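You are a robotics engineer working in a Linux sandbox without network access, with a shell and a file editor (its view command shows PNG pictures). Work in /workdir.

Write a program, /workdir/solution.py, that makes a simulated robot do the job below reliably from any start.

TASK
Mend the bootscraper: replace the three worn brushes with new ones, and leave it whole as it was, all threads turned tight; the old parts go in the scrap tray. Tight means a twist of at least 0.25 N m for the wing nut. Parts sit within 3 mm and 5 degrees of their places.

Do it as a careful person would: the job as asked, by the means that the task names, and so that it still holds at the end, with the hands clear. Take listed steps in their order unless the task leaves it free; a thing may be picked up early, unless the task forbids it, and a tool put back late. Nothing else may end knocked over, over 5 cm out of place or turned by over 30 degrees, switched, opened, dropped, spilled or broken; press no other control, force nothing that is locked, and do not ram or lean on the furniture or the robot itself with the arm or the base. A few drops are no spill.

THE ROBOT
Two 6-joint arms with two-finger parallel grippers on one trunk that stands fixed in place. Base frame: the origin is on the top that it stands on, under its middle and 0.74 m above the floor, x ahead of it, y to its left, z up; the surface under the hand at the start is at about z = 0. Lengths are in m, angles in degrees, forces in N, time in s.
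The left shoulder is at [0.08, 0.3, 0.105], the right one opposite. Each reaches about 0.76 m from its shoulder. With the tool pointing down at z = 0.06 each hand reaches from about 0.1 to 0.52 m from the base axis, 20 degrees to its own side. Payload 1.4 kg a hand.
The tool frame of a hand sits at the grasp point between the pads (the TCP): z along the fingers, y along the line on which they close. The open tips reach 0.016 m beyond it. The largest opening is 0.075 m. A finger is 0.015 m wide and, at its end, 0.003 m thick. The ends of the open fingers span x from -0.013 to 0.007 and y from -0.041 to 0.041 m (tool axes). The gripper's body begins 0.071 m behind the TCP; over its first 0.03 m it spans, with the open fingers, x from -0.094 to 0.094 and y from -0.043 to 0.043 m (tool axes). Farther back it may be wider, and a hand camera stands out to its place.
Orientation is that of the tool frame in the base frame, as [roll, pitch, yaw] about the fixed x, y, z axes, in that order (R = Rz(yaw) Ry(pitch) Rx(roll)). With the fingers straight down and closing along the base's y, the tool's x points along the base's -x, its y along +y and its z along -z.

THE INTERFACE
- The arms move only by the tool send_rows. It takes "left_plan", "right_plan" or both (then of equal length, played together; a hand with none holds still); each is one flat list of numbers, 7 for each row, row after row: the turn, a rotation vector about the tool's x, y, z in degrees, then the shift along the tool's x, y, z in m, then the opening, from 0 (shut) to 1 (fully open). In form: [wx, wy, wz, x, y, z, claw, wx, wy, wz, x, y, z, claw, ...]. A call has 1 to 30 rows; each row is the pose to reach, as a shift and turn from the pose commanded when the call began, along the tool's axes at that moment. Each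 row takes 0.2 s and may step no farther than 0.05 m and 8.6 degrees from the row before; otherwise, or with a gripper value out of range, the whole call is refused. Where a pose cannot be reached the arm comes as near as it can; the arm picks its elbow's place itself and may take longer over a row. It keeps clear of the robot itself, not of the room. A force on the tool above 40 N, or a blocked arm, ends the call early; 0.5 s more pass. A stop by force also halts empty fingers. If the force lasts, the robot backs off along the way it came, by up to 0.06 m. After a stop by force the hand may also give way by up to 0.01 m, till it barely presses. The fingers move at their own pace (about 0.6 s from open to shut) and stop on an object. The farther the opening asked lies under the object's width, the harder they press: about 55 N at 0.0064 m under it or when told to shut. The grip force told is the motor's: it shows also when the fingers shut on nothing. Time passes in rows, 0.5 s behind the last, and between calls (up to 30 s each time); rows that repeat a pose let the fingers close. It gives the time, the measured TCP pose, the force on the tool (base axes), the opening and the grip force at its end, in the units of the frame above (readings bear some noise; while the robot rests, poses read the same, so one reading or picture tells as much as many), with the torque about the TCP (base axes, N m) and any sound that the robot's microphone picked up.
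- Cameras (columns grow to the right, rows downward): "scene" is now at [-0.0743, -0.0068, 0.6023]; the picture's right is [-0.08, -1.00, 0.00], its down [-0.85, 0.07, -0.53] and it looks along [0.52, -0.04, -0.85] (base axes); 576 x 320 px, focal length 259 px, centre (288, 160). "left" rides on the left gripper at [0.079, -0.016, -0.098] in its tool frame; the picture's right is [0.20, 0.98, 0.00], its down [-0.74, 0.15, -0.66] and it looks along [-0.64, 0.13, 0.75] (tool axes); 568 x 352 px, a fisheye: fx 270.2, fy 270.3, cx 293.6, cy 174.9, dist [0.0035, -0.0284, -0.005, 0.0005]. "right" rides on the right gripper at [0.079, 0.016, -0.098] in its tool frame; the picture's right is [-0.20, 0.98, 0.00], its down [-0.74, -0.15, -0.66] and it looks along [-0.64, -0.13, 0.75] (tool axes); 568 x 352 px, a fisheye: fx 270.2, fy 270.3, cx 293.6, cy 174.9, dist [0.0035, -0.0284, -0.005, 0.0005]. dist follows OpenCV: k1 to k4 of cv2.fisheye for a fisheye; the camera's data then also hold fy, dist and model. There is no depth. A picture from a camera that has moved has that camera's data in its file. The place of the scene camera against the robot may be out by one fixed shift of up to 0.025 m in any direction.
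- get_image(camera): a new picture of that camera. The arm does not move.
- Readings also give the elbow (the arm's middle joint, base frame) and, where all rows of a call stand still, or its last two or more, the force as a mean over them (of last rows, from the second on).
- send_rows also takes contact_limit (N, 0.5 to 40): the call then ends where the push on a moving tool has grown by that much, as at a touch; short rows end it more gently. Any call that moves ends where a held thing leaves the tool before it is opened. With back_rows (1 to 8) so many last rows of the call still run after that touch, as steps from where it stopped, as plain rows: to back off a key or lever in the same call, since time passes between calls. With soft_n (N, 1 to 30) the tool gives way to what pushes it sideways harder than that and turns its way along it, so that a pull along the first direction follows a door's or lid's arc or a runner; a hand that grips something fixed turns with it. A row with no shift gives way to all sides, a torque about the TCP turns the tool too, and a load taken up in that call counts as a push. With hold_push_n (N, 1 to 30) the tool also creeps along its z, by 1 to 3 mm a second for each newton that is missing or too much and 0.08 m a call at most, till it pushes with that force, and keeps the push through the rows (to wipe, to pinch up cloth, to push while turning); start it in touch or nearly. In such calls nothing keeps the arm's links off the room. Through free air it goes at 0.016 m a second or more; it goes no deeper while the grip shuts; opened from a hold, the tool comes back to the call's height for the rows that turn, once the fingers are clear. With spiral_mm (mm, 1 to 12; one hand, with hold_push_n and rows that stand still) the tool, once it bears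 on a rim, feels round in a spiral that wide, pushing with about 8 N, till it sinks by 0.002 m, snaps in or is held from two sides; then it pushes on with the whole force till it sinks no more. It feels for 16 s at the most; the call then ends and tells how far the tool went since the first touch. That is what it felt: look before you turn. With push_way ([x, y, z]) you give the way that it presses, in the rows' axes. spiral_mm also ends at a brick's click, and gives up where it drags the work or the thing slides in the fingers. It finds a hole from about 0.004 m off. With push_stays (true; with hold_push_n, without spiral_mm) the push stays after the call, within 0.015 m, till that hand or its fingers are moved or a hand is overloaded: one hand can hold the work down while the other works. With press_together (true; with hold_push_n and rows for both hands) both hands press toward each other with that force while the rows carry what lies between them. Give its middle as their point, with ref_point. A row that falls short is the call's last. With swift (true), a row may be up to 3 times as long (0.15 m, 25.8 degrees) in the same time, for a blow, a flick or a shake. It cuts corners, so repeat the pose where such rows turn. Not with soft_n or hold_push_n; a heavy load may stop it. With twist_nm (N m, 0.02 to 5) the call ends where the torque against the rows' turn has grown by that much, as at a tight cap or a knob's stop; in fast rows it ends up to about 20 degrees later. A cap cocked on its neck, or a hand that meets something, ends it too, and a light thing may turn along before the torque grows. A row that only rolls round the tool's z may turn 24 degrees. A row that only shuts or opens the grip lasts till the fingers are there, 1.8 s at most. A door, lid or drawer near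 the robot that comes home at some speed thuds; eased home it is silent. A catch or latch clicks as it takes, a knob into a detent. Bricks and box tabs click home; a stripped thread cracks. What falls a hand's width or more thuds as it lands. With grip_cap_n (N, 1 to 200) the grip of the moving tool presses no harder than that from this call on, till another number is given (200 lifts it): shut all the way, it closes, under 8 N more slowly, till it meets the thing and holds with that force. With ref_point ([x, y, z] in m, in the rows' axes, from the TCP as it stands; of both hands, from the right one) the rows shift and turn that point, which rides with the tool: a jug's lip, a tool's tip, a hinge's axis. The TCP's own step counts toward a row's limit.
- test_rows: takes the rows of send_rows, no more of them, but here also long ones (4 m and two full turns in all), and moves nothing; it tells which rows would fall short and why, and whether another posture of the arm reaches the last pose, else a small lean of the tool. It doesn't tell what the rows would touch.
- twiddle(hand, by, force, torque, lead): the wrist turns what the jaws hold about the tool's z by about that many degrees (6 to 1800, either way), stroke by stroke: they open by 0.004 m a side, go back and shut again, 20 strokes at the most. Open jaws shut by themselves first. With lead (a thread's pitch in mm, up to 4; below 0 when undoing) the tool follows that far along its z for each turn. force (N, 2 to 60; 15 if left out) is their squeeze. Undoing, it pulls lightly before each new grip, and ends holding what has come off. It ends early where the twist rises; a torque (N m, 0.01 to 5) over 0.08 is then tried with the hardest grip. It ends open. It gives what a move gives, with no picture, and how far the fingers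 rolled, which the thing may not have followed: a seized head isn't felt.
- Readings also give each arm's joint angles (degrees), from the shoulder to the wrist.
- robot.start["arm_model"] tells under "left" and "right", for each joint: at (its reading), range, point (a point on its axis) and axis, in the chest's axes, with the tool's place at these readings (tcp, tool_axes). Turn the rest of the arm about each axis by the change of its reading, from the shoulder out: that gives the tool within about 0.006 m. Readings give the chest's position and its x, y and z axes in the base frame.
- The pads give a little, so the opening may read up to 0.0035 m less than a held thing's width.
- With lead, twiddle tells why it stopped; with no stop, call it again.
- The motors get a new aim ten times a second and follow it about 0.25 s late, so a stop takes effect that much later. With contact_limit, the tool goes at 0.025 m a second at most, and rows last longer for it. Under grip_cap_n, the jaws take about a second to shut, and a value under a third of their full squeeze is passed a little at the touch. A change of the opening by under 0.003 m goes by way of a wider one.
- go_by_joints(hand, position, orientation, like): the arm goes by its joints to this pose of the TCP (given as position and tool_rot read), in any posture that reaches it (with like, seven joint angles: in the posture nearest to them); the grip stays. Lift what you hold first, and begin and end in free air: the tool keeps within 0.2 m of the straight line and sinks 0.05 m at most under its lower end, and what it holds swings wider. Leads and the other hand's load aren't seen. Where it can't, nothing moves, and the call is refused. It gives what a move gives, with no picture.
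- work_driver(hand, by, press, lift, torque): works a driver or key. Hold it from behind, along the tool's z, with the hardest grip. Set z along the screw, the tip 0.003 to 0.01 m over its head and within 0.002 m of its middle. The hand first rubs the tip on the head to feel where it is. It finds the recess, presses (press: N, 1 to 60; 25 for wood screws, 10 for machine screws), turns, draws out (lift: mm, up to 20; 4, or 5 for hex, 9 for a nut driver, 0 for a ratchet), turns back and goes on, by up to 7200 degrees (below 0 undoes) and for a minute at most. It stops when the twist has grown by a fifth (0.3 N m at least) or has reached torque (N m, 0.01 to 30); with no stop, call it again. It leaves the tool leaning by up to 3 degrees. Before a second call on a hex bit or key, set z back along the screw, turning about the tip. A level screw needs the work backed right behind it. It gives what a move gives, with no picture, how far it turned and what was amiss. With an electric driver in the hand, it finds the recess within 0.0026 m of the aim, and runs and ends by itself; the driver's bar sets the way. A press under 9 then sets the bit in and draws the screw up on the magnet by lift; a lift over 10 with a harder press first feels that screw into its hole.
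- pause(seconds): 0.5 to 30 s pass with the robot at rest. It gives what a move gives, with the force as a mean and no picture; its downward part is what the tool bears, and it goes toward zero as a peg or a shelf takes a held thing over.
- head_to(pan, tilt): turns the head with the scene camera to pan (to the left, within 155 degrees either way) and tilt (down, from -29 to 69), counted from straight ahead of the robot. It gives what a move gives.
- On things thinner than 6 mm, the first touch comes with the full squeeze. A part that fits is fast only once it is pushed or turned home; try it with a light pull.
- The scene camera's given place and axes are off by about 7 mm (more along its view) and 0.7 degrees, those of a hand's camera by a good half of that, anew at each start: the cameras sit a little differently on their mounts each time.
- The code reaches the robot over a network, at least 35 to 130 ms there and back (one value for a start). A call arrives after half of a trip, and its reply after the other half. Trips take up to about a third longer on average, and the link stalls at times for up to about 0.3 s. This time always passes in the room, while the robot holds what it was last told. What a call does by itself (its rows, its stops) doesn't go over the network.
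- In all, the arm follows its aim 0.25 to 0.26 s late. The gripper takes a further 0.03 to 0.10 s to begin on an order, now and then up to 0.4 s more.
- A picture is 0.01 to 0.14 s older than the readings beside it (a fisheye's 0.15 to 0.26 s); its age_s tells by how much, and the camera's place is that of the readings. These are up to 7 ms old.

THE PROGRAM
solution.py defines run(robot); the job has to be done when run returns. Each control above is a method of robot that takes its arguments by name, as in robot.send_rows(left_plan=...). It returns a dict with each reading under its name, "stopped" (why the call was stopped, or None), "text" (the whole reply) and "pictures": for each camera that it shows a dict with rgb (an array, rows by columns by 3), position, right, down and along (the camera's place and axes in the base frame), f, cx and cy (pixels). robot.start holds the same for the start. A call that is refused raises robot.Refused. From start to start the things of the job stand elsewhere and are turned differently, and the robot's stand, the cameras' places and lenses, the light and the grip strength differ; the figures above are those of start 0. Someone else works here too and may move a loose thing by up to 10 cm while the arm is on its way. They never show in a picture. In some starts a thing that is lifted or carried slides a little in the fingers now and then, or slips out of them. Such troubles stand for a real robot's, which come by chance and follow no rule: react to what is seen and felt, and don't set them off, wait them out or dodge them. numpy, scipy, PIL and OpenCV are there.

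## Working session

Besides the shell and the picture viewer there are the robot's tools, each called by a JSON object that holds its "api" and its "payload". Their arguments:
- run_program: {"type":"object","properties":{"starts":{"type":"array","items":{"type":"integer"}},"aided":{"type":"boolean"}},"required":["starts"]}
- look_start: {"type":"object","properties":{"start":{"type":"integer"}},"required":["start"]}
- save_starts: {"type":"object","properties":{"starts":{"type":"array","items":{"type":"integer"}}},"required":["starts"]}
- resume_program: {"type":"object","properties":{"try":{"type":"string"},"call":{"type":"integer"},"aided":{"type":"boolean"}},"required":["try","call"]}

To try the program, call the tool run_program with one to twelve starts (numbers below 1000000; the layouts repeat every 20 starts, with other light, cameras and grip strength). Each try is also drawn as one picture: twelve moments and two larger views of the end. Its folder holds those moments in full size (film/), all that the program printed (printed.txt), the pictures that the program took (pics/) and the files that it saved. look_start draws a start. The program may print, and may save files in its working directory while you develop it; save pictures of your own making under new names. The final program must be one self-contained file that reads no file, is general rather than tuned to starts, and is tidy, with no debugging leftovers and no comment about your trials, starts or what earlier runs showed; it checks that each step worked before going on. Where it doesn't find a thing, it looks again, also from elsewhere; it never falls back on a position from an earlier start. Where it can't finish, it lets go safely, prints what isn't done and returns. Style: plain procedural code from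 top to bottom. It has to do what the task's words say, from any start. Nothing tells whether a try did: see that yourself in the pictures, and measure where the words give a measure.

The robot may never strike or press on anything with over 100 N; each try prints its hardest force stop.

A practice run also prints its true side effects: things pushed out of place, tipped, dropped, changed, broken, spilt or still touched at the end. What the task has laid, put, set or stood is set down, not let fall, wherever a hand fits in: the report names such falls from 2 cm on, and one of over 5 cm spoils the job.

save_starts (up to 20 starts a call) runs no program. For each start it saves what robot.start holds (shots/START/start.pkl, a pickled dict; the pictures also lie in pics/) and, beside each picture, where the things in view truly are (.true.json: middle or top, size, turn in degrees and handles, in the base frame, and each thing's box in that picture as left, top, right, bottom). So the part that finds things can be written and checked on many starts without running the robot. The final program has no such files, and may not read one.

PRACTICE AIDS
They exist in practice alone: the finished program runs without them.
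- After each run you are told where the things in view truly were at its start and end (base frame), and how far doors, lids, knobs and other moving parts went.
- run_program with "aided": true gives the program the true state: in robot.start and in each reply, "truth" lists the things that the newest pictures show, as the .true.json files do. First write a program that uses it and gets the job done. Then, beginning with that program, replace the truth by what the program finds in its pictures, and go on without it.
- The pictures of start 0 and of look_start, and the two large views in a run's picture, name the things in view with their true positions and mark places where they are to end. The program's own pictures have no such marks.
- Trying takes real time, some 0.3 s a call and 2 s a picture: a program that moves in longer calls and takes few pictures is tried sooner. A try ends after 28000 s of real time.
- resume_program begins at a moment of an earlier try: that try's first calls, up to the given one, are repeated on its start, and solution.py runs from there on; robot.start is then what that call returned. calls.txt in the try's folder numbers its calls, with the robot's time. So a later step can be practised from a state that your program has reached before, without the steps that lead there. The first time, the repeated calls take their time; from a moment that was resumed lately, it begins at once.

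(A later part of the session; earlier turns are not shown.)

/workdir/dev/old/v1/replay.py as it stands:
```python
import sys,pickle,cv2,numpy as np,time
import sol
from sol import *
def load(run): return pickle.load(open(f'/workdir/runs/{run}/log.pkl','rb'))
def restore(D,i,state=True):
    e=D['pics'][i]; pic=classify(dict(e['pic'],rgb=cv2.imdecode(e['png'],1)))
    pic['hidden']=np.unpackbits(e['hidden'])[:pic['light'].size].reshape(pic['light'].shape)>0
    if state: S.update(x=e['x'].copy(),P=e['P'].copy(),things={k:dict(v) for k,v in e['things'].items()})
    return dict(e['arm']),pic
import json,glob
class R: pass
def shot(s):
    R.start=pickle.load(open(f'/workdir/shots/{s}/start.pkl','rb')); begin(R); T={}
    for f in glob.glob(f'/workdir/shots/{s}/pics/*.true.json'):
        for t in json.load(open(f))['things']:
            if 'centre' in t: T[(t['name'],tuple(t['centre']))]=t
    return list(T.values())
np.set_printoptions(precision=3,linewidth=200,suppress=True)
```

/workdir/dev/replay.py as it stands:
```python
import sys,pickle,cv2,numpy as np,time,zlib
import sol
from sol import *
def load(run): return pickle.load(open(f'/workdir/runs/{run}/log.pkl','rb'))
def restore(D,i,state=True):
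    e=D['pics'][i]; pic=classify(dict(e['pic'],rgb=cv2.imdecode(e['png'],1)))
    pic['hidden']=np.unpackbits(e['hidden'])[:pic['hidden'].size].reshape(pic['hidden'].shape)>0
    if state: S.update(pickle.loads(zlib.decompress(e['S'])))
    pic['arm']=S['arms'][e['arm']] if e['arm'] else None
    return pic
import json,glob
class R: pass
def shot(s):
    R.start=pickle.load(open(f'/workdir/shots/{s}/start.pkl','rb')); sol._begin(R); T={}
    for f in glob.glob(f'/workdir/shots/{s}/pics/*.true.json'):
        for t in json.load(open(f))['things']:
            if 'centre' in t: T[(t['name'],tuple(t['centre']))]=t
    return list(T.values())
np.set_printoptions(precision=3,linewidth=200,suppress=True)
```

```bash
cd /workdir/dev && python3 - <<'EOF'
from replay import *
for s in range(20):
    T=shot(s); L=[t for t in T if t['name']=='leaflet'][0]; b=[t for t in T if t['name']=='bootscraper base'][0]
    print(s,np.round(np.array(L['centre'])[:2]-b['centre'][:2],3),L['size'],L['yaw'],round(L['centre'][0]-L['size'][1]/2-b['centre'][0],3), [(np.round(t['centre'][:2],2).tolist(),t['yaw']) for t in T if t['name'].startswith('green')])
EOF
```

```text
0 [0.254 0.001] [0.42, 0.193, 0.265] -90.0 0.157 [([0.14, 0.12], -178.0), ([0.32, 0.21], -88.0), ([0.5, 0.23], 151.0)]
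1 [ 0.254 -0.018] [0.42, 0.193, 0.265] -88.0 0.157 [([0.21, 0.17], 160.0), ([0.37, 0.2], -98.0), ([0.58, 0.26], -163.0)]
2 [0.246 0.005] [0.42, 0.193, 0.265] -93.0 0.149 [([0.25, 0.26], -167.0), ([0.42, 0.33], -93.0), ([0.48, 0.28], -89.0)]
3 [ 0.254 -0.003] [0.42, 0.193, 0.265] -92.0 0.157 [([0.13, 0.45], 106.0), ([0.36, 0.46], -93.0), ([0.52, 0.56], 129.0)]
4 [0.243 0.013] [0.42, 0.193, 0.265] -92.0 0.146 [([0.24, 0.41], 123.0), ([0.4, 0.35], -87.0), ([0.55, 0.44], 90.0)]
5 [0.249 0.009] [0.42, 0.193, 0.265] -93.0 0.152 [([0.16, 0.12], -67.0), ([0.28, 0.23], -85.0), ([0.47, 0.26], -173.0)]
6 [ 0.248 -0.061] [0.42, 0.193, 0.265] -91.0 0.151 [([0.38, 0.13], 6.0), ([0.27, 0.27], -177.0), ([0.48, 0.27], -40.0)]
7 [0.255 0.013] [0.42, 0.193, 0.265] -92.0 0.158 [([0.24, 0.2], 104.0), ([0.36, 0.25], -91.0), ([0.47, 0.33], 92.0)]
8 [0.242 0.077] [0.42, 0.193, 0.265] -91.0 0.145 [([0.16, 0.5], 64.0), ([0.33, 0.46], -101.0), ([0.45, 0.49], -85.0)]
9 [ 0.261 -0.02 ] [0.42, 0.193, 0.265] -91.0 0.164 [([0.25, 0.24], -34.0), ([0.39, 0.24], -85.0), ([0.54, 0.33], -97.0)]
10 [0.247 0.036] [0.42, 0.193, 0.265] -93.0 0.15 [([0.32, 0.16], -93.0), ([0.43, 0.22], -76.0), ([0.14, 0.13], 106.0)]
11 [0.244 0.055] [0.42, 0.193, 0.265] -86.0 0.147 [([0.34, 0.25], -86.0), ([0.43, 0.27], 109.0), ([0.23, 0.26], 78.0)]
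12 [ 0.256 -0.076] [0.42, 0.193, 0.265] -88.0 0.159 [([0.28, 0.44], 142.0), ([0.4, 0.39], -91.0), ([0.53, 0.36], 59.0)]
13 [ 0.255 -0.021] [0.42, 0.193, 0.265] -91.0 0.158 [([0.15, 0.11], -61.0), ([0.42, 0.17], 80.0), ([0.64, 0.2], -62.0)]
14 [ 0.247 -0.109] [0.42, 0.193, 0.265] -89.0 0.15 [([0.2, 0.17], 55.0), ([0.34, 0.15], -96.0), ([0.53, 0.11], -17.0)]
15 [ 0.241 -0.12 ] [0.42, 0.193, 0.265] -92.0 0.144 [([0.19, 0.23], -75.0), ([0.36, 0.1], 7.0), ([0.57, 0.2], -43.0)]
16 [ 0.249 -0.019] [0.42, 0.193, 0.265] -89.0 0.152 [([0.15, 0.16], -179.0), ([0.3, 0.3], -87.0), ([0.53, 0.24], 52.0)]
17 [0.254 0.001] [0.42, 0.193, 0.265] -90.0 0.157 [([0.16, 0.21], 80.0), ([0.38, 0.36], 83.0), ([0.55, 0.3], 132.0)]
18 [0.242 0.033] [0.42, 0.193, 0.265] -87.0 0.145 [([0.18, 0.18], 34.0), ([0.33, 0.22], -103.0), ([0.46, 0.33], -66.0)]
19 [ 0.238 -0.017] [0.42, 0.193, 0.265] -88.0 0.141 [([0.18, 0.16], 107.0), ([0.36, 0.21], -68.0), ([0.53, 0.23], -171.0)]
```

```bash
cd /workdir/dev && sed -i 's/            s.leaf=min(s.leaf,\(.*\))$/            lf=\1; s.leaf=min(s.leaf,lf)\n            if lf<.02: log("LEAF",round(1000*lf),(1000*tool(a,q=q)[:3,3]).round())/' mock.py && python3 mock.py 3 4 && grep -B6 -A3 LEAF /tmp/mock_4.txt | cut -c1-170 | head -40
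```

```text
start 4 t 433 cpu 45 leaf 2 elbow 305 spare [9.1, 9.8, 11.3, 11.8] | rs:l15 ls:l15 wb:r10 wb:l10 wb:r10 wb:l10 wb:r10 nb:l10 nb:l10 nb:l20 ls:l15 lw:l10 rs:l15 rw:r10 []
  lookouts 3 [('2.0', array([-40.,   0.,  80.]), -2), ('2.1', array([-80.,   0.,  80.]), -2)]
  TEST [552. 400. 100.] every row is in reach
 travel height 0.15 room 14.2 rows 37
t263 c181 l [383.6 366.  151.1] yaw 87.8 z [14.4 -7. ] lag [ 0.4  0.5 -0.5  0.4  0.7 -0.3] F [0 0 0] Mz 0.6 gap 75.0 0   
t265 c182 l [552.2 400.4  99.7] yaw 87.8 z [14.4 -7. ] lag [-0.4 -0.5 -0.5  0.4 -0.2 -0.3] F [0 0 0] Mz 0.6 gap 75.0 0   
 travel height 0.07 room 18.3 rows 5
LEAF 13 [553. 439.  70.]
t266 c183 l [552.  440.3  69.7] yaw 91.8 z [ 4.5 20.9] lag [-0.4 -0.5  0.5 -0.4 -0.4 -0.3] F [0 0 0] Mz 0.6 gap 75.0 0   
LEAF 11 [553. 439.  57.]
LEAF 6 [553. 439.  45.]
LEAF 4 [553. 438.  32.]
LEAF 2 [553. 438.  20.]
t267 c184 l [552.1 439.9  19.7] yaw 90.0 z [ 0.  19.6] lag [ 0.1 -0.5  0.5 -0.4  0.5 -0. ] F [0 0 0] Mz 0.6 gap 75.0 0   
    off [ 0.1 -0.4 -0. ] [ 0. -0. -0.]
LEAF 2 [553. 438.  20.]
t268 c185 l [552.1 439.9  19.7] yaw 90.0 z [ 0.  19.6] lag [ 0.1 -0.5  0.5 -0.4  0.5 -0. ] F [0 0 0] Mz 0.6 gap 40.0 50   
LEAF 2 [553. 438.  27.]
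LEAF 4 [553. 438.  35.]
t269 c186 l [552.1 439.9  34.7] yaw 90.0 z [ 0.  19.6] lag [ 0.1 -0.1  0.7 -0.3  0.4 -0. ] F [0 0 0] Mz 0.6 gap 40.0 50   
    off [-0. -0. -0.] [-0.  0.  0.]
  lookouts 14 [('2.4', array([-80.,  -0.,  80.]), 0), ('2.5', array([-40.,  -0.,  80.]), 0)]
  TEST [323. 177. 122.] every row is in reach
 travel height 0.17 room 15.0 rows 36
LEAF 11 [557. 440.  70.]
t276 c188 l [329.2 212.  175.9] yaw -60.4 z [5.7 9.2] lag [-0.4  0.7 -0.3 -0.8 -0.1  0.4] F [0 0 0] Mz 0.6 gap 40.0 50   
t277 c189 l [323.7 178.4 121.7] yaw -89.7 z [-0.   9.9] lag [ 0.1 -0.3 -0.3 -0.1 -0.1  0.3] F [0 0 0] Mz 0.6 gap 40.0 50   
 travel height 0.08 room 15.0 rows 6
```

{"api": "run_program", "payload": {"starts": [20,23,24,33,35,37,29,32], "aided": true}}

```text
start 20: the program ran to its end; ended at 940 s after 666 calls; force stops 0; side effects: none; picture: runs/011_start20/film.png
truly, at the start (base frame, m): green sole brush middle [0.144, 0.125, 0.019], turned -178.0 degrees; green sole brush middle [0.315, 0.211, 0.019], turned -88.0 degrees; green sole brush middle [0.505, 0.229, 0.019], turned 151.0 degrees; black side brush middle [0.385, -0.022, 0.054], turned 90.0 degrees; black side brush middle [0.385, -0.193, 0.054], turned -90.0 degrees; wing nut middle [0.385, -0.006, 0.097], turned -90.0 degrees; wing nut middle [0.385, -0.209, 0.097], turned -90.0 degrees; worn brush middle [0.323, -0.108, 0.027], turned -90.0 degrees; worn brush middle [0.385, -0.108, 0.027], turned -90.0 degrees; worn brush middle [0.447, -0.108, 0.027], turned -90.0 degrees; scrap top [0.395, -0.408, 0.004], turned -90.0 degrees; scrap tray middle [0.395, -0.408, 0.018], turned -90.0 degrees; bootscraper base middle [0.385, -0.108, 0.05], turned -90.0 degrees; leaflet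 middle [0.639, -0.107, 0.133], turned -90.0 degrees
truly, at the end (base frame, m): green sole brush middle [0.447, -0.108, 0.027], turned 90.0 degrees; green sole brush middle [0.385, -0.107, 0.027], turned -90.0 degrees; green sole brush middle [0.323, -0.108, 0.027], turned 90.0 degrees; black side brush middle [0.385, -0.022, 0.054], turned 90.0 degrees; black side brush middle [0.154, -0.485, 0.025], turned -81.0 degrees; wing nut middle [0.385, -0.006, 0.097], turned -152.0 degrees; wing nut middle [0.215, -0.415, 0.011], turned 174.0 degrees; worn brush middle [0.455, -0.405, 0.023], turned -91.0 degrees; worn brush middle [0.391, -0.41, 0.023], turned -87.0 degrees; worn brush middle [0.332, -0.413, 0.023], turned 90.0 degrees; scrap top [0.395, -0.408, 0.004], turned -90.0 degrees; scrap tray middle [0.395, -0.408, 0.018], turned -90.0 degrees
Trying again: the fingers did not get down beside the right side brush
Trying again: the fingers did not get down beside the right side brush
Trying again: the right side brush was not at its place
Trying again: the right side brush was not at its place
Trying again: the right side brush was not at its place
Trying again: the right side brush was not at its place
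Trying again: the right side brush was not at its place
Trying again: the right side brush was not at its place
Trying again: the right side brush was not at its place

start 23: the program ran to its end; ended at 363 s after 221 calls; force stops 0; side effects: none; picture: runs/011_start23/film.png
truly, at the start (base frame, m): green sole brush middle [0.134, 0.447, 0.019], turned 106.0 degrees; green sole brush middle [0.359, 0.46, 0.019], turned -93.0 degrees; green sole brush middle [0.516, 0.563, 0.019], turned 129.0 degrees; black side brush middle [0.385, 0.278, 0.054], turned 90.0 degrees; black side brush middle [0.385, 0.107, 0.054], turned -90.0 degrees; wing nut middle [0.385, 0.294, 0.097], turned -90.0 degrees; wing nut middle [0.385, 0.091, 0.097], turned -90.0 degrees; worn brush middle [0.323, 0.192, 0.027], turned -90.0 degrees; worn brush middle [0.385, 0.192, 0.027], turned -90.0 degrees; worn brush middle [0.447, 0.192, 0.027], turned -90.0 degrees; scrap top [0.395, -0.108, 0.004], turned -90.0 degrees; bootscraper base middle [0.385, 0.192, 0.05], turned -90.0 degrees; scrap tray middle [0.395, -0.108, 0.018], turned -90.0 degrees; leaflet middle [0.639, 0.189, 0.133], turned -92.0 degrees; drinks bottle middle [0.38, -0.598, 0.077], turned -90.0 degrees; kit caddy middle [0.28, -0.642, 0.023], turned -90.0 degrees
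truly, at the end (base frame, m): green sole brush middle [0.134, 0.447, 0.019], turned 106.0 degrees; green sole brush middle [0.359, 0.46, 0.019], turned -93.0 degrees; green sole brush middle [0.516, 0.563, 0.019], turned 129.0 degrees; black side brush middle [0.386, 0.278, 0.054], turned 91.0 degrees; black side brush middle [0.224, 0.477, 0.032], turned 0.0 degrees; wing nut middle [0.024, 0.47, 0.011], turned 176.0 degrees; wing nut middle [0.191, 0.186, 0.011], turned -3.0 degrees; worn brush middle [0.323, 0.192, 0.027], turned -90.0 degrees; worn brush middle [0.385, 0.193, 0.027], turned -90.0 degrees; worn brush middle [0.447, 0.193, 0.027], turned -90.0 degrees; scrap top [0.395, -0.108, 0.004], turned -90.0 degrees; bootscraper base middle [0.385, 0.193, 0.05], turned -90.0 degrees; scrap tray middle [0.395, -0.108, 0.018], turned -90.0 degrees; leaflet middle [0.639, 0.189, 0.133], turned -92.0 degrees; table tennis ball middle [0.115, -0.588, 0.028], turned 90.0 degrees; drinks bottle middle [0.38, -0.598, 0.077], turned -90.0 degrees
Trying again: the left side brush slipped out of the fingers

start 24: the program ran to its end; ended at 401 s after 246 calls; force stops 0; side effects: none; picture: runs/011_start24/film.png
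truly, at the start (base frame, m): green sole brush middle [0.244, 0.413, 0.019], turned 123.0 degrees; green sole brush middle [0.405, 0.352, 0.019], turned -87.0 degrees; green sole brush middle [0.552, 0.445, 0.019], turned 90.0 degrees; black side brush middle [0.385, 0.178, 0.054], turned 90.0 degrees; black side brush middle [0.385, 0.007, 0.054], turned -90.0 degrees; wing nut middle [0.385, 0.194, 0.097], turned -90.0 degrees; wing nut middle [0.385, -0.009, 0.097], turned -90.0 degrees; worn brush middle [0.323, 0.092, 0.027], turned -90.0 degrees; worn brush middle [0.385, 0.092, 0.027], turned -90.0 degrees; worn brush middle [0.447, 0.092, 0.027], turned -90.0 degrees; scrap top [0.395, -0.208, 0.004], turned -90.0 degrees; scrap tray middle [0.395, -0.208, 0.018], turned -90.0 degrees; bootscraper base middle [0.385, 0.092, 0.05], turned -90.0 degrees; leaflet middle [0.628, 0.105, 0.133], turned -92.0 degrees; drinks bottle middle [0.38, -0.698, 0.077], turned -90.0 degrees
truly, at the end (base frame, m): green sole brush middle [0.244, 0.413, 0.019], turned 123.0 degrees; green sole brush middle [0.405, 0.352, 0.019], turned -87.0 degrees; green sole brush middle [0.552, 0.445, 0.019], turned 90.0 degrees; black side brush middle [0.305, 0.568, 0.032], turned -135.0 degrees; black side brush middle [0.023, 0.56, 0.032], turned 0.0 degrees; wing nut middle [0.196, 0.184, 0.011], turned -89.0 degrees; wing nut middle [0.179, 0.558, 0.011], turned 26.0 degrees; worn brush middle [0.323, 0.091, 0.034], turned -90.0 degrees; worn brush middle [0.385, 0.093, 0.027], turned -90.0 degrees; worn brush middle [0.447, 0.092, 0.027], turned -90.0 degrees; scrap top [0.395, -0.208, 0.004], turned -90.0 degrees; bootscraper base middle [0.385, 0.092, 0.05], turned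 -90.0 degrees; scrap tray middle [0.395, -0.208, 0.018], turned -90.0 degrees; leaflet middle [0.628, 0.105, 0.133], turned -92.0 degrees
Trying again: the worn brush 1 slipped out of the fingers

start 33: the program ran to its end; ended at 404 s after 258 calls; force stops 0; side effects: none; picture: runs/011_start33/film.png
truly, at the start (base frame, m): green sole brush middle [0.146, 0.113, 0.019], turned -61.0 degrees; green sole brush middle [0.42, 0.172, 0.019], turned 80.0 degrees; green sole brush middle [0.644, 0.198, 0.019], turned -62.0 degrees; black side brush middle [0.385, -0.022, 0.054], turned 90.0 degrees; black side brush middle [0.385, -0.193, 0.054], turned -90.0 degrees; wing nut middle [0.385, -0.006, 0.097], turned -90.0 degrees; wing nut middle [0.385, -0.209, 0.097], turned -90.0 degrees; worn brush middle [0.323, -0.108, 0.027], turned -90.0 degrees; worn brush middle [0.385, -0.108, 0.027], turned -90.0 degrees; worn brush middle [0.447, -0.108, 0.027], turned -90.0 degrees; scrap top [0.395, -0.408, 0.004], turned -90.0 degrees; scrap tray middle [0.395, -0.408, 0.018], turned -90.0 degrees; bootscraper base middle [0.385, -0.108, 0.05], turned -90.0 degrees; leaflet middle [0.64, -0.129, 0.133], turned -91.0 degrees
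truly, at the end (base frame, m): green sole brush middle [0.146, 0.113, 0.019], turned -61.0 degrees; green sole brush middle [0.42, 0.172, 0.019], turned 80.0 degrees; green sole brush middle [0.644, 0.198, 0.019], turned -62.0 degrees; black side brush middle [0.338, -0.614, 0.032], turned 90.0 degrees; black side brush middle [0.099, -0.551, 0.032], turned 91.0 degrees; wing nut middle [0.213, -0.205, 0.011], turned -65.0 degrees; wing nut middle [0.214, -0.457, 0.011], turned 176.0 degrees; worn brush middle [0.455, -0.404, 0.023], turned 90.0 degrees; worn brush middle [0.385, -0.108, 0.027], turned -90.0 degrees; worn brush middle [0.447, -0.108, 0.027], turned -90.0 degrees; scrap top [0.395, -0.407, 0.004], turned -90.0 degrees; scrap tray middle [0.395, -0.407, 0.018], turned -90.0 degrees; bootscraper base middle [0.385, -0.108, 0.05], turned -90.0 degrees
Not done: no hand can take hold of the worn brush 2

start 35: the program ran to its end; ended at 392 s after 253 calls; force stops 0; side effects: bb worn0 was dropped, not set down; picture: runs/011_start35/film.png
truly, at the start (base frame, m): green sole brush middle [0.188, 0.234, 0.019], turned -75.0 degrees; green sole brush middle [0.358, 0.104, 0.019], turned 7.0 degrees; green sole brush middle [0.572, 0.198, 0.019], turned -43.0 degrees; black side brush middle [0.335, -0.022, 0.054], turned 90.0 degrees; black side brush middle [0.335, -0.193, 0.054], turned -90.0 degrees; wing nut middle [0.335, -0.006, 0.097], turned -90.0 degrees; wing nut middle [0.335, -0.209, 0.097], turned -90.0 degrees; worn brush middle [0.273, -0.108, 0.027], turned -90.0 degrees; worn brush middle [0.335, -0.108, 0.027], turned -90.0 degrees; worn brush middle [0.397, -0.108, 0.027], turned -90.0 degrees;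 scrap top [0.345, -0.408, 0.004], turned -90.0 degrees; scrap tray middle [0.345, -0.408, 0.018], turned -90.0 degrees; leaflet middle [0.576, -0.228, 0.133], turned -92.0 degrees; bootscraper base middle [0.335, -0.108, 0.05], turned -90.0 degrees
truly, at the end (base frame, m): green sole brush middle [0.188, 0.234, 0.019], turned -75.0 degrees; green sole brush middle [0.358, 0.104, 0.019], turned 7.0 degrees; green sole brush middle [0.572, 0.198, 0.019], turned -43.0 degrees; black side brush middle [0.295, -0.592, 0.032], turned 90.0 degrees; black side brush middle [0.132, -0.557, 0.032], turned 180.0 degrees; wing nut middle [0.037, -0.551, 0.011], turned 174.0 degrees; wing nut middle [0.022, -0.472, 0.011], turned 178.0 degrees; worn brush middle [0.207, -0.153, 0.025], turned -145.0 degrees; worn brush middle [0.335, -0.108, 0.027], turned -90.0 degrees; worn brush middle [0.397, -0.108, 0.027], turned -90.0 degrees; scrap top [0.345, -0.408, 0.004], turned -90.0 degrees; bootscraper base middle [0.335, -0.108, 0.05], turned -90.0 degrees; scrap tray middle [0.345, -0.408, 0.018], turned -90.0 degrees; leaflet middle [0.576, -0.228, 0.133], turned -92.0 degrees
Trying again: the worn brush 1 slipped out of the fingers

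start 37: the program ran to its end; ended at 837 s after 590 calls; force stops 0; side effects: none; picture: runs/011_start37/film.png
truly, at the start (base frame, m): green sole brush middle [0.164, 0.212, 0.019], turned 80.0 degrees; green sole brush middle [0.382, 0.364, 0.019], turned 83.0 degrees; green sole brush middle [0.55, 0.295, 0.019], turned 132.0 degrees; black side brush middle [0.335, 0.028, 0.054], turned 90.0 degrees; black side brush middle [0.335, -0.143, 0.054], turned -90.0 degrees; wing nut middle [0.335, 0.044, 0.097], turned -90.0 degrees; wing nut middle [0.335, -0.159, 0.097], turned -90.0 degrees; worn brush middle [0.273, -0.058, 0.027], turned -90.0 degrees; worn brush middle [0.335, -0.058, 0.027], turned -90.0 degrees; worn brush middle [0.397, -0.058, 0.027], turned -90.0 degrees; scrap top [0.345, -0.358, 0.004], turned -90.0 degrees; scrap tray middle [0.345, -0.358, 0.018], turned -90.0 degrees; bootscraper base middle [0.335, -0.058, 0.05], turned -90.0 degrees; leaflet middle [0.589, -0.057, 0.133], turned -90.0 degrees
truly, at the end (base frame, m): green sole brush middle [0.397, -0.058, 0.027], turned 90.0 degrees; green sole brush middle [0.335, -0.058, 0.027], turned -90.0 degrees; green sole brush middle [0.273, -0.058, 0.027], turned 90.0 degrees; black side brush middle [0.137, -0.002, 0.032], turned -180.0 degrees; black side brush middle [0.099, -0.498, 0.032], turned -90.0 degrees; wing nut middle [0.274, 0.201, 0.011], turned 53.0 degrees; wing nut middle [0.178, -0.454, 0.011], turned -3.0 degrees; worn brush middle [0.406, -0.362, 0.023], turned -91.0 degrees; worn brush middle [0.342, -0.36, 0.023], turned -91.0 degrees; worn brush middle [0.276, -0.355, 0.023], turned -91.0 degrees; scrap top [0.345, -0.358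, 0.004], turned -90.0 degrees; scrap tray middle [0.345, -0.358, 0.018], turned -90.0 degrees; bootscraper base middle [0.335, -0.058, 0.05], turned -90.0 degrees; table tennis ball middle [0.065, -0.838, 0.028], turned 90.0 degrees; drinks bottle middle [0.33, -0.848, 0.077], turned -90.0 degrees; leaflet middle [0.589, -0.057, 0.133], turned -90.0 degrees
Trying again: the tray was not at its place
Trying again: the tray was not at its place
Trying again: the new brush 1 was not at its place
Trying again: the new brush 3 did not go down into its place
Trying again: the left side brush slipped out of the fingers

start 29: the program ran to its end; ended at 1075 s after 674 calls; force stops 0; side effects: none; picture: runs/011_start29/film.png
truly, at the start (base frame, m): green sole brush middle [0.247, 0.24, 0.019], turned -34.0 degrees; green sole brush middle [0.392, 0.241, 0.019], turned -85.0 degrees; green sole brush middle [0.539, 0.33, 0.019], turned -97.0 degrees; black side brush middle [0.385, 0.078, 0.054], turned 90.0 degrees; black side brush middle [0.385, -0.093, 0.054], turned -90.0 degrees; wing nut middle [0.385, 0.094, 0.097], turned -90.0 degrees; wing nut middle [0.385, -0.109, 0.097], turned -90.0 degrees; worn brush middle [0.323, -0.008, 0.027], turned -90.0 degrees; worn brush middle [0.385, -0.008, 0.027], turned -90.0 degrees; worn brush middle [0.447, -0.008, 0.027], turned -90.0 degrees; scrap top [0.395, -0.308, 0.004], turned -90.0 degrees; scrap tray middle [0.395, -0.308, 0.018], turned -90.0 degrees; bootscraper base middle [0.385, -0.008, 0.05], turned -90.0 degrees; leaflet middle [0.646, -0.028, 0.133], turned -91.0 degrees
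truly, at the end (base frame, m): green sole brush middle [0.447, -0.008, 0.027], turned -90.0 degrees; green sole brush middle [0.385, -0.008, 0.027], turned -90.0 degrees; green sole brush middle [0.323, -0.008, 0.027], turned 90.0 degrees; black side brush middle [0.385, 0.079, 0.054], turned 90.0 degrees; black side brush middle [0.384, -0.094, 0.054], turned -90.0 degrees; wing nut middle [0.385, 0.094, 0.097], turned -48.0 degrees; wing nut middle [0.385, -0.11, 0.097], turned -161.0 degrees; worn brush middle [0.457, -0.308, 0.023], turned -91.0 degrees; worn brush middle [0.389, -0.31, 0.023], turned -88.0 degrees; worn brush middle [0.329, -0.309, 0.023], turned -87.0 degrees; scrap top [0.397, -0.307, 0.004], turned -90.0 degrees; scrap tray middle [0.397, -0.307, 0.018], turned -90.0 degrees; table tennis ball middle [0.115, -0.788, 0.028], turned 90.0 degrees; drinks bottle middle [0.38, -0.798, 0.077], turned -90.0 degrees; kit caddy middle [0.28, -0.842, 0.023], turned -90.0 degrees; table tennis ball middle [0.115, -0.858, 0.028], turned 90.0 degrees
Trying again: the tray was not at its place
Trying again: the new brush 2 did not go down into its place

start 32: the program ran to its end; ended at 362 s after 231 calls; force stops 0; side effects: none; picture: runs/011_start32/film.png
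truly, at the start (base frame, m): green sole brush middle [0.276, 0.435, 0.019], turned 142.0 degrees; green sole brush middle [0.405, 0.388, 0.019], turned -91.0 degrees; green sole brush middle [0.529, 0.359, 0.019], turned 59.0 degrees; black side brush middle [0.385, 0.178, 0.054], turned 90.0 degrees; black side brush middle [0.385, 0.007, 0.054], turned -90.0 degrees; wing nut middle [0.385, 0.194, 0.097], turned -90.0 degrees; wing nut middle [0.385, -0.009, 0.097], turned -90.0 degrees; worn brush middle [0.323, 0.092, 0.027], turned -90.0 degrees; worn brush middle [0.385, 0.092, 0.027], turned -90.0 degrees; worn brush middle [0.447, 0.092, 0.027], turned -90.0 degrees; scrap top [0.395, -0.208, 0.004], turned -90.0 degrees; scrap tray middle [0.395, -0.208, 0.018], turned -90.0 degrees; bootscraper base middle [0.385, 0.092, 0.05], turned -90.0 degrees; leaflet middle [0.641, 0.016, 0.133], turned -88.0 degrees; drinks bottle middle [0.38, -0.698, 0.077], turned -90.0 degrees
truly, at the end (base frame, m): green sole brush middle [0.276, 0.435, 0.019], turned 142.0 degrees; green sole brush middle [0.405, 0.388, 0.019], turned -91.0 degrees; green sole brush middle [0.529, 0.359, 0.019], turned 59.0 degrees; black side brush middle [0.385, 0.178, 0.054], turned 90.0 degrees; black side brush middle [0.087, 0.568, 0.032], turned -45.0 degrees; wing nut middle [0.275, 0.3, 0.011], turned -7.0 degrees; wing nut middle [0.216, -0.204, 0.011], turned -66.0 degrees; worn brush middle [0.323, 0.092, 0.027], turned -90.0 degrees; worn brush middle [0.385, 0.093, 0.027], turned -90.0 degrees; worn brush middle [0.447, 0.093, 0.027], turned -90.0 degrees; scrap top [0.395, -0.208, 0.004], turned -90.0 degrees; bootscraper base middle [0.385, 0.093, 0.05], turned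 -90.0 degrees; scrap tray middle [0.395, -0.208, 0.018], turned -90.0 degrees; table tennis ball middle [0.115, -0.688, 0.028], turned 90.0 degrees; leaflet middle [0.641, 0.016, 0.133], turned -88.0 degrees; drinks bottle middle [0.38, -0.698, 0.077], turned -90.0 degrees
Trying again: the left side brush slipped out of the fingers
```

```bash
cd /workdir/runs; for r in 011_start23 011_start24 011_start35 011_start37 011_start32; do echo "== $r"; grep -B12 -A40 "TROUBLE the .* slipped" $r/log.txt | grep -E "^t[0-9]|TRUE|TROUBLE|measure|PHOTO" | cut -c1-150 | awk '/TROUBLE/{f=1} !f || /TROUBLE|TRUE|PHOTO/' | head -14; done
```

```text
== 011_start23
t339 c196 l [381.7 277.3 118.1] yaw 0.2 z [14.3 -0.1] lag [-0.4  1.1 -1.1  0.9  0.2 -0.4] F [2.2 0.2 1.5] Mz -0.03 gap 74.7 0.2   
PHOTO 22 left
      TRUE left side brush [385. 278.  54.] 90.0 0 est-true [ 0.1 -0.2  0. ] -89.7 base [0.385, 0.193] -90.0 est-true [ 0.5 -0.7]
t342 c199 l [380.5 276.2  69.9] yaw 0.2 z [14.9  0.3] lag [ 0.  -0.7 -0.5  0.7 -0.2  0. ] F [1.4 0.3 1.9] Mz -0.03 gap 74.7 0.2   
t344 c200 l [380.6 277.3  69.3] yaw 0.2 z [14.8  0.7] lag [ 0.  -0.6 -0.6  0.7  0.2  0. ] F [-1.9  0.5  1.2] Mz -0.02 gap 55.8 53.4   
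      TRUE left side brush [385. 278.  54.] 90.0 0 est-true [ 0.1 -0.5  0. ] -89.6 base [0.385, 0.193] -90.0 est-true [ 0.5 -0.7]
t346 c201 l [384.8 277.1 165.5] yaw 0.3 z [15.8  0.7] lag [ 0.4  0.2 -0.1 -0.1  0.1  0.5] F [-2.2 -0.5 -2.8] Mz -0.01 gap 45.6 0.0   
TROUBLE the left side brush slipped out of the fingers
PHOTO 23 scene
PHOTO 24 left
      TRUE left side brush [386. 278.  54.] 91.0 0 est-true [  4.1  -0.4 -22. ] 89.4 base [0.385, 0.193] -90.0 est-true [ 0.5 -0.7]
PHOTO 25 left
      TRUE left side brush [386. 278.  54.] 91.0 0 est-true [  4.1  -0.4 -22. ] 89.4 base [0.385, 0.193] -90.0 est-true [ 0.5 -0.7]
PHOTO 26 left
== 011_start24
      TRUE worn brush 1 [323.  93.  27.] -90.0 0 est-true [1.1 0.1 0. ] 0.1 base [0.385, 0.092] -90.0 est-true [1.1 1.2]
t378 c222 r [323.2  89.8  26.4] yaw 90.1 z [0.1 9.8] lag [-0.3  0.1  0.1 -0.   0.6  0.4] F [2.8 5.9 1.8] Mz -0.01 gap 50.0 0.6   
t379 c223 r [323.2  90.2  26.5] yaw 90.2 z [0.1 9.9] lag [-0.3  0.1  0.1 -0.1  0.5  0.4] F [0.  1.5 0.5] Mz -0.01 gap 39.2 53.1   
      TRUE worn brush 1 [323.  93.  27.] -90.0 0 est-true [ 0.2  0.1 -0. ] 0.1 base [0.385, 0.092] -90.0 est-true [1.1 1.2]
t380 c224 r [322.6  89.7  54.2] yaw 90.4 z [ 0.1 10. ] lag [ 0.  -0.6  1.7 -1.1  0.3  0.2] F [-3.4 -5.5 -2.9] Mz -0.05 gap 39.2 53.3   
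      TRUE worn brush 1 [322.  93.  55.] -90.0 0 est-true [ 0.6 -0.4 -0.3] 0.4 base [0.385, 0.092] -90.0 est-true [1.1 1.2]
t385 c226 r [262.6 -39.2  95.7] yaw 90.5 z [1.  8.5] lag [ 39.4 -24.2  32.8 -19.7 -14.9  38.3] F [-0.4  2.9  0.3] Mz 0.06 gap 0.0 27.9  stopped in row
TROUBLE the worn brush 1 slipped out of the fingers
PHOTO 27 scene
PHOTO 28 right
      TRUE worn brush 1 [323.  91.  34.] -90.0 4 est-true [ -60.1 -127.7  -15. ] 0.3 base [0.385, 0.092] -90.0 est-true [1.1 1.2]
PHOTO 29 right
      TRUE worn brush 1 [323.  91.  34.] -90.0 4 est-true [ -60.1 -127.7  -15. ] 0.3 base [0.385, 0.092] -90.0 est-true [1.1 1.2]
PHOTO 30 right
== 011_start35
t376 c233 r [ 319.8 -216.   156.8] yaw 25.6 z [1.3 7.2] lag [ 37.  -10.7  -3.    1.5  -1.3 -49.2] F [-1.8  0.6 -0.9] Mz -0.01 gap 0.0 37.8  stopped in
TROUBLE the worn brush 1 slipped out of the fingers
PHOTO 27 scene
PHOTO 28 right
      TRUE worn brush 1 [ 335. -108.   27.] -90.0 0 est-true [ -16.  -106.1   -8. ] -63.3 base [0.335, -0.108] -90.0 est-true [ 0.1 -0.3]
PHOTO 29 right
      TRUE worn brush 1 [ 335. -108.   27.] -90.0 0 est-true [ -16.  -106.1   -8. ] -63.3 base [0.335, -0.108] -90.0 est-true [ 0.1 -0.3]
PHOTO 30 right
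      TRUE worn brush 1 [ 335. -108.   27.] -90.0 0 est-true [ -16.  -106.1   -8. ] -63.3 base [0.335, -0.108] -90.0 est-true [ 0.1 -0.3]
PHOTO 31 right
      TRUE worn brush 1 [ 335. -108.   27.] -90.0 0 est-true [ -16.  -106.1   -8. ] -63.3 base [0.335, -0.108] -90.0 est-true [ 0.1 -0.3]
== 011_start37
      TRUE left side brush [137.   0.  32.] 180.0 0 est-true [-1.6  1.6  0. ] -90.0 base [0.335, -0.058] -90.0 est-true [-1.4  0.3]
t830 c582 l [134.5   5.   47.4] yaw -89.9 z [  0.1 -14.9] lag [-0.2 -0.6 -0.6  0.6  0.5 -0. ] F [-0.1  0.6  1.7] Mz -0.01 gap 74.9 0.0   
t832 c583 l [134.6   4.7  47.4] yaw -89.9 z [  0.1 -14.8] lag [-0.2 -0.5 -0.7  0.7  0.5 -0. ] F [0.1 0.2 2.4] Mz -0.04 gap 55.8 50.9   
      TRUE left side brush [137.   0.  32.] 180.0 0 est-true [-2.4  1.6  0. ] -89.8 base [0.335, -0.058] -90.0 est-true [-1.4  0.3]
t833 c584 l [133.8   6.2  60.3] yaw -89.8 z [ -0.1 -14.3] lag [ 0.2  1.2  1.2 -0.   0.6  0.3] F [-0.6  0.3 -5.1] Mz -0.01 gap 55.8 51.0   
      TRUE left side brush [136.   2.  44.] 180.0 1 est-true [-2.3  1.2  0.9] -89.9 base [0.335, -0.058] -90.0 est-true [-1.4  0.3]
t834 c586 l [135.6   2.2  66.3] yaw -89.9 z [ -0.1 -15. ] lag [ 0.4  1.   0.8 -0.1  0.5  0.4] F [-0.6 -0.6 -2.2] Mz 0.07 gap 57.1 0.5   
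TROUBLE the left side brush slipped out of the fingers
PHOTO 88 scene
== 011_start32
t339 c206 l [378.9 176.6 118.5] yaw -0.5 z [14.7 -0.3] lag [-0.1 -0.7  0.7  0.5 -0.6 -0.4] F [-5.2  2.4 -1.7] Mz -0.07 gap 74.9 0.1   
PHOTO 22 left
      TRUE left side brush [385. 178.  54.] 90.0 0 est-true [-0.3  0.4  0. ] 89.7 base [0.385, 0.093] -90.0 est-true [-0.7 -0.1]
t342 c209 l [380.7 179.3  69.7] yaw 0.1 z [14.8 -0.2] lag [ 0.2 -0.7 -0.5  0.5 -0.6 -0.2] F [1.  0.3 1.3] Mz 0.01 gap 74.9 0.1   
t343 c210 l [380.9 179.3  69.4] yaw 0.2 z [14.8 -0.2] lag [ 0.2 -0.6 -0.5  0.5 -0.6 -0.1] F [-0.3 -0.8  1.1] Mz -0.03 gap 55.7 60.1   
      TRUE left side brush [385. 179.  54.] 90.0 0 est-true [-0.3  0.2  0. ] -89.9 base [0.385, 0.093] -90.0 est-true [-0.7 -0.1]
t346 c211 l [381.3 179.2 162. ] yaw 0.1 z [15.2 -0.3] lag [ 0.4 -0.2  1.1 -0.9 -0.   0.3] F [0.4 0.3 0.8] Mz 0.01 gap 0.0 43.6  stopped in row 8 (left
TROUBLE the left side brush slipped out of the fingers
PHOTO 23 scene
PHOTO 24 left
      TRUE left side brush [385. 178.  54.] 90.0 0 est-true [  0.4   0.9 -22. ] 90.0 base [0.385, 0.093] -90.0 est-true [-0.7 -0.1]
PHOTO 25 left
      TRUE left side brush [385. 178.  54.] 90.0 0 est-true [  0.4   0.9 -22. ] 90.0 base [0.385, 0.093] -90.0 est-true [-0.7 -0.1]
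PHOTO 26 left
```

```bash
cd /workdir/runs && grep -E "STEP|GRIP|TROUBLE|short|TWIST|sunk" 011_start29/log.txt | cut -c1-120 | tr '\n' ';' | sed 's/STEP/\nSTEP/g'
```

```text
STEP 1 call 0 survey () cpu 1;
STEP 2 call 15 unscrew ('right',) cpu 7;
STEP 3 call 86 bring ('right wing nut',) cpu 11;  short 2.3;
STEP 4 call 92 bring ('right side brush',) cpu 11;GRIP right side brush right [ 0.004 -0.016  0.046] lean 15 0;  short 4.1;
STEP 5 call 113 unscrew ('left',) cpu 15;
STEP 6 call 185 bring ('left wing nut',) cpu 18;  short -2.1;
STEP 7 call 191 bring ('left side brush',) cpu 18;GRIP left side brush left [-0.004 -0.016  0.046] lean 15 0;  short 1.1;
STEP 8 call 212 bring ('worn brush 1', 'tray') cpu 21;GRIP worn brush 1 right [-0.003  0.     0.02 ] lean 10 0;TROUBLE the tray was not at its place;  short -1.6;
STEP 9 call 238 bring ('worn brush 2', 'tray') cpu 31;GRIP worn brush 2 right [0.017 0.    0.02 ] lean 10 0;  short -0.5;
STEP 10 call 259 bring ('worn brush 3', 'tray') cpu 35;GRIP worn brush 3 right [-0.003  0.     0.02 ] lean 10 0;  short 0.3;
STEP 11 call 279 bring ('new brush 1', 'base') cpu 40;GRIP new brush 1 left [-0.003  0.     0.02 ] lean 10 0;  short -0.3;GRIP new brush 1 right [ 0.003 -0.     0.02 ] lean 10 0;  short -1.5;
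STEP 12 call 325 bring ('new brush 2', 'base') cpu 46;GRIP new brush 2 left [0.017 0.    0.02 ] lean 10 0;  short 8.3;TROUBLE the new brush 2 did not go down into its place;  short -1.5;GRIP new brush 2 left [0.017 0.    0.02 ] lean 10 0;  short -0.4;
STEP 13 call 383 bring ('new brush 3', 'base') cpu 55;GRIP new brush 3 left [-0.003  0.     0.02 ] lean 10 0;  short 0.2;
STEP 14 call 410 bring ('left side brush', 'base') cpu 58;GRIP left side brush left [-0.004 -0.016  0.046] lean 15 0;  sunk 17.0;  short -0.1;
STEP 15 call 437 bring ('left wing nut', 'base') cpu 63;GRIP left wing nut left [-0.003  0.     0.02 ] lean 10 0;  sunk 4.8;  short -0.7;
STEP 16 call 458 tighten ('left',) cpu 65;  TWIST 0.37 h 0.4;  TWIST 0.45 h 0.4;  TWIST 0.49 h 0.4;
STEP 17 call 547 bring ('right side brush', 'base') cpu 69;GRIP right side brush right [ 0.004 -0.016  0.046] lean 15 0;  sunk 15.1;  short -0.5;
STEP 18 call 575 bring ('right wing nut', 'base') cpu 74;GRIP right wing nut right [-0.003  0.     0.02 ] lean 10 0;  sunk -0.4;  sunk 4.0;  short -0.1;
STEP 19 call 599 tighten ('right',) cpu 77;  TWIST 0.46 h 0.3;
```

```bash
cd /workdir/runs && echo "== 20"; awk '/STEP 17/{f=1} f' 011_start20/log.txt | cut -c1-190 | head -32; echo "== 33";  awk '/STEP 9/{f=1} f' 011_start33/log.txt | cut -c1-260 | head -8; echo; grep -E "TRUE right side" 011_start20/log.txt | cut -c1-120 | head -12
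```

```text
== 20
STEP 17 call 519 bring ('right side brush', 'base') cpu 74
  TEST [  94. -524.   46.] every row is in reach
GRIP right side brush right [ 0.004 -0.016  0.046] lean 15 0
  lookouts 3 [('1.9', array([-40.,  -0.,  80.]), 0), ('2.1', array([-80.,  -0.,  80.]), 0)]
  TEST [  54. -524.  126.] every row is in reach
 travel height 0.13 room 20.1 rows 17
t786 c522 r [  60.5 -529.3  128. ] yaw -0.0 z [-9.6 -0.2] lag [ 1.4  1.6 -1.9 -0.4 -0.9  0.9] F [ 1.3 -1.8  0.2] Mz -0.1 gap 74.7 0.2   
PHOTO 69 right
  spots [('0.86', array([  98., -537.,    0.]), -180)]
   fit 1.00 surprise 0.0 [-0.  0.  0.] [-0. -0.  0.]
  see right side brush
   fit 0.96 surprise 0.1 [-2.2  1.   0.1] [ 0.  -0.   0.2]
 travel height 0.10 room 21.5 rows 4
t790 c525 r [ 103.3 -525.5   96.3] yaw 0.8 z [15.1 -0.1] lag [ 1.9  1.1 -0.9 -0.3  0.2  1.4] F [ 0.6 -2.2  1.9] Mz -0.02 gap 74.7 0.1   
PHOTO 70 right
  see right side brush
   fit 1.00 surprise 1.9 [0.6 1.  0. ] [ 0.1 -0.1  0. ]
      TRUE right side brush [ 100. -525.   32.] -90.0 0 est-true [-0.2  2.1  0. ] -89.8
t792 c528 r [ 103.  -526.5   45. ] yaw 0.8 z [14.9  0.3] lag [ 1.9  0.7 -1.1 -0.2 -0.6  1.3] F [0.6 0.4 1.2] Mz 0.0 gap 74.7 0.1   
    off [ 7.1 -3.6 -1.2] [ 0.1 -0.1  0.6]
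TROUBLE the fingers did not get down beside the right side brush
t793 c529 r [ 102.9 -526.4   45. ] yaw 0.8 z [14.9  0.3] lag [ 1.9  0.6 -1.1 -0.2 -0.6  1.3] F [0.1 1.  1.5] Mz 0.03 gap 74.7 0.1   
t794 c530 r [ 108.4 -530.6   99.9] yaw 1.2 z [14.9  0.3] lag [ 0.7  1.5 -0.3 -0.8 -0.5  0.4] F [-0.4  0.3 -1.6] Mz 0.03 gap 74.7 0.1   
    off [ 5.4 -4.2 -0.1] [-0.1 -0.   0.4]
  TEST [  96. -523.   46.] every row is in reach
GRIP right side brush right [ 0.004 -0.016  0.046] lean 15 0
  lookouts 3 [('1.9', array([-40.,  -0.,  80.]), 0), ('2.1', array([-80.,  -0.,  80.]), 0)]
  TEST [  56. -523.  126.] every row is in reach
 travel height 0.10 room 24.8 rows 4
t797 c534 r [  56.1 -522.4  125.5] yaw 0.3 z [-9.9  0.1] lag [-0.4 -0.5  0.7 -0.5 -0.8 -0.4] F [-2.   3.3 -2.2] Mz 0.05 gap 74.7 0.1   
PHOTO 71 right
  spots [('0.80', array([  97., -539.,    0.]), -180)]
== 33
STEP 9 call 253 bring ('worn brush 2', 'tray') cpu 34
  TEST [387. -90.  28.] right hand would fall short: row 6, 7, 8, 9, 10, 11, 12 (row 6: joint 6 at its end (1 is at the shoulder); short by 0.029 m and 176.0 degrees; another posture of the arm reaches the last pose)
  TEST [388. -75.  28.] right hand would fall short: row 6, 7, 8, 9, 10, 11, 12 (row 6: joint 6 at its end (1 is at the shoulder); short by 0.032 m and 177.0 degrees; another posture of the arm reaches the last pose)
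  TEST [387. -90.  28.] right hand would fall short: row 6, 7, 8, 9, 10, 11, 12 (row 6: joint 6 at its end (1 is at the shoulder); short by 0.029 m and 176.0 degrees; another posture of the arm reaches the last pose)
  TEST [388. -75.  28.] right hand would fall short: row 6, 7, 8, 9, 10, 11, 12 (row 6: joint 6 at its end (1 is at the shoulder); short by 0.032 m and 177.0 degrees; another posture of the arm reaches the last pose)
NOT DONE no hand can take hold of the worn brush 2
 travel height 0.07 room 20.1 rows 9
t404 c258 r [ 199.9 -439.3  148.1] yaw -45.0 z [-0.  0.] lag [ 0.5  0.4  0.1 -1.   0.4  0.4] F [ 2.1 -0.7  0.7] Mz -0.07 gap 52.4 0.0   

      TRUE right side brush [ 385. -193.   54.] -90.0 0 est-true [2.2 0.4 0. ] 89.6 base [0.385, -0.108] -90.0 est-true 
      TRUE right side brush [ 385. -193.   54.] -90.0 1 est-true [2.3 1.5 0. ] 89.6 base [0.385, -0.108] -90.0 est-true 
      TRUE right side brush [ 384. -193.  146.] -90.0 1 est-true [ 3.6  0.8 -0.6] 89.3 base [0.385, -0.108] -90.0 est-tr
      TRUE right side brush [ 101. -528.   43.] -89.0 1 est-true [-1.2  0.6  4. ] 88.8
      TRUE right side brush [ 100. -525.   33.] -89.0 1 est-true [-1.8  0.3  2.8] 88.6
      TRUE right side brush [ 100. -525.   32.] -90.0 0 est-true [-2.1  0.5  0. ] 89.6
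      TRUE right side brush [ 100. -525.   32.] -90.0 0 est-true [-2.1  0.5  0. ] 89.6
      TRUE right side brush [ 100. -525.   32.] -90.0 0 est-true [-0.2  2.1  0. ] -89.8
      TRUE right side brush [ 154. -497.   32.] -90.0 0 est-true [-54.  -25.5  -0. ] -89.7
```

```bash
cd /workdir/runs && echo "== 29"; awk '/STEP 12/{f=1} f' 011_start29/log.txt | awk '/TROUBLE/{exit} 1' | cut -c1-170 | tail -32; for r in 011_start29 011_start37; do grep -B5 "tray was not" $r/log.txt | grep -E "spots|PHOTO|lookouts" | cut -c1-150; done
```

```text
== 29
t543 c335 l [392.7 223.8  20.3] yaw -84.5 z [ 0.8 -9.9] lag [-0.4 -0.6 -0.4  0.8 -0.7 -0.5] F [ 0.8 -0.5  1.5] Mz -0.02 gap 75.1 0.0   
    off [-1.1  0.3  0.6] [-0.   0.2 -0.1]
t544 c336 l [391.5 223.8  18.8] yaw -84.5 z [ 0.8 -9.8] lag [-0.3 -0.7  0.1  0.4 -0.6 -0.4] F [-0.1  0.8  2.7] Mz -0.06 gap 39.2 54.9   
      TRUE new brush 2 [390. 241.  19.] -85.0 0 est-true [-0.1 -0.6 -0. ] 0.5 base [0.385, -0.007] -90.0 est-true [-1.5 -2. ]
t545 c337 l [390.1 224.1  30.6] yaw -84.5 z [ 0.3 -9.7] lag [-0.   1.1  1.  -0.6 -0.5 -0.2] F [ 0.2  1.  -3.2] Mz 0.05 gap 39.2 55.4   
    off [-1.4  0.3 -3.2] [ 0.1  0.5 -0.1]
      TRUE new brush 2 [389. 241.  30.] -85.0 1 est-true [-0.4 -0.4  0.9] 0.4 base [0.385, -0.007] -90.0 est-true [-1.5 -2. ]
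  lookouts 8 [('2.1', array([-40., -70.,  80.]), 30), ('2.4', array([ -0., -70.,  80.]), 30)]
  TEST [313.  14. 121.] every row is in reach
 travel height 0.15 room 11.3 rows 14
t550 c339 l [314.4  12.7 119.1] yaw -59.8 z [0.4 2. ] lag [ 0.3  0.1 -0.5 -0.3  0.   0.2] F [ 0.9 -1.1  1. ] Mz 0.01 gap 39.2 55.3   
PHOTO 45 left
  measure new brush 2 ['0.94', '0.94', '0.94', '0.94', '0.58'] [ 0.1  0.2 -1.2] [ 0.2 -0.5 -0.4] sd [0.9 0.2 0.6]
  see base
   fit 0.86 surprise 1.8 [-0.9  0.7 -0.4] [0.  0.1 0.1]
 travel height 0.06 room 14.9 rows 5
t554 c342 l [344.5 -28.2  62.9] yaw -89.5 z [ 0.1 -9.5] lag [-0.1  0.9 -1.3  0.8  0.4  0.4] F [ 3.4 -4.7 -0.1] Mz 0.08 gap 39.2 54.4   
PHOTO 46 left
  measure new brush 2 ['0.95', '0.95', '0.95', '0.61', '0.60'] [ 0.2 -0.1  0.1] [ 0.1 -0.2 -0.2] sd [0.9 0.2 0.5]
  see base
   fit 0.98 surprise 1.7 [-0.9 -0.1 -0. ] [-0.1  0.1 -0.1]
t557 c345 l [384.6 -26.9  60.8] yaw -89.6 z [-0.  -9.6] lag [ 0.4 -0.5  0.9 -0.9  0.1  0.1] F [-4.   4.5 -2.3] Mz 0.01 gap 39.2 54.8   
    off [ 0.4 -1.1  1.1] [-0.5 -0.2 -0.3]
      TRUE new brush 2 [385.  -9.  61.] -90.0 1 est-true [-0.5 -1.2 -1. ] -0.2 base [0.385, -0.007] -90.0 est-true [-1.  -2.1]
t561 c346 l [385.4 -31.   37.2] yaw -89.5 z [ -0.3 -10.4] lag [-0.2  0.1 -1.1  1.  -1.6 -0.3] F [ 3.4 -2.8  3.2] Mz -0.05 gap 39.2 54.5   
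    off [-1.8 -4.3  8.5] [-1.3  0.1 -0.2]
t562 c347 l [385.3 -29.9  35.9] yaw -89.4 z [  0.3 -10.8] lag [-0.4 -1.5 -1.1 -0.3 -1.2 -0.3] F [ 2.8 -2.2  7.7] Mz -0.04 gap 39.2 54.9   
    off [ 1.1 -4.2  8.3] [-1.7 -0.6 -0.1]
      TRUE new brush 2 [386. -11.  35.] -89.0 5 est-true [-0.9 -2.3 -0.2] -1.0 base [0.385, -0.007] -90.0 est-true [-1.  -2.1]
  short 8.3
t564 c348 l [382.5 -25.3  65. ] yaw -89.7 z [-0.4 -9.5] lag [-0.2 -1.   2.5 -1.6 -1.  -0. ] F [-3.9  4.  -3.2] Mz -0.01 gap 39.2 54.8   
    off [-1.8  0.5 -1.6] [-0.4  0.1 -0.4]
PHOTO 27 right
  spots [('0.53', array([ 395., -309.,    0.]), -1)]
PHOTO 36 scene
  spots [('0.48', array([ 341., -357.,    0.]), -1)]
PHOTO 39 scene
  spots [('0.48', array([ 341., -357.,    0.]), -1)]
```

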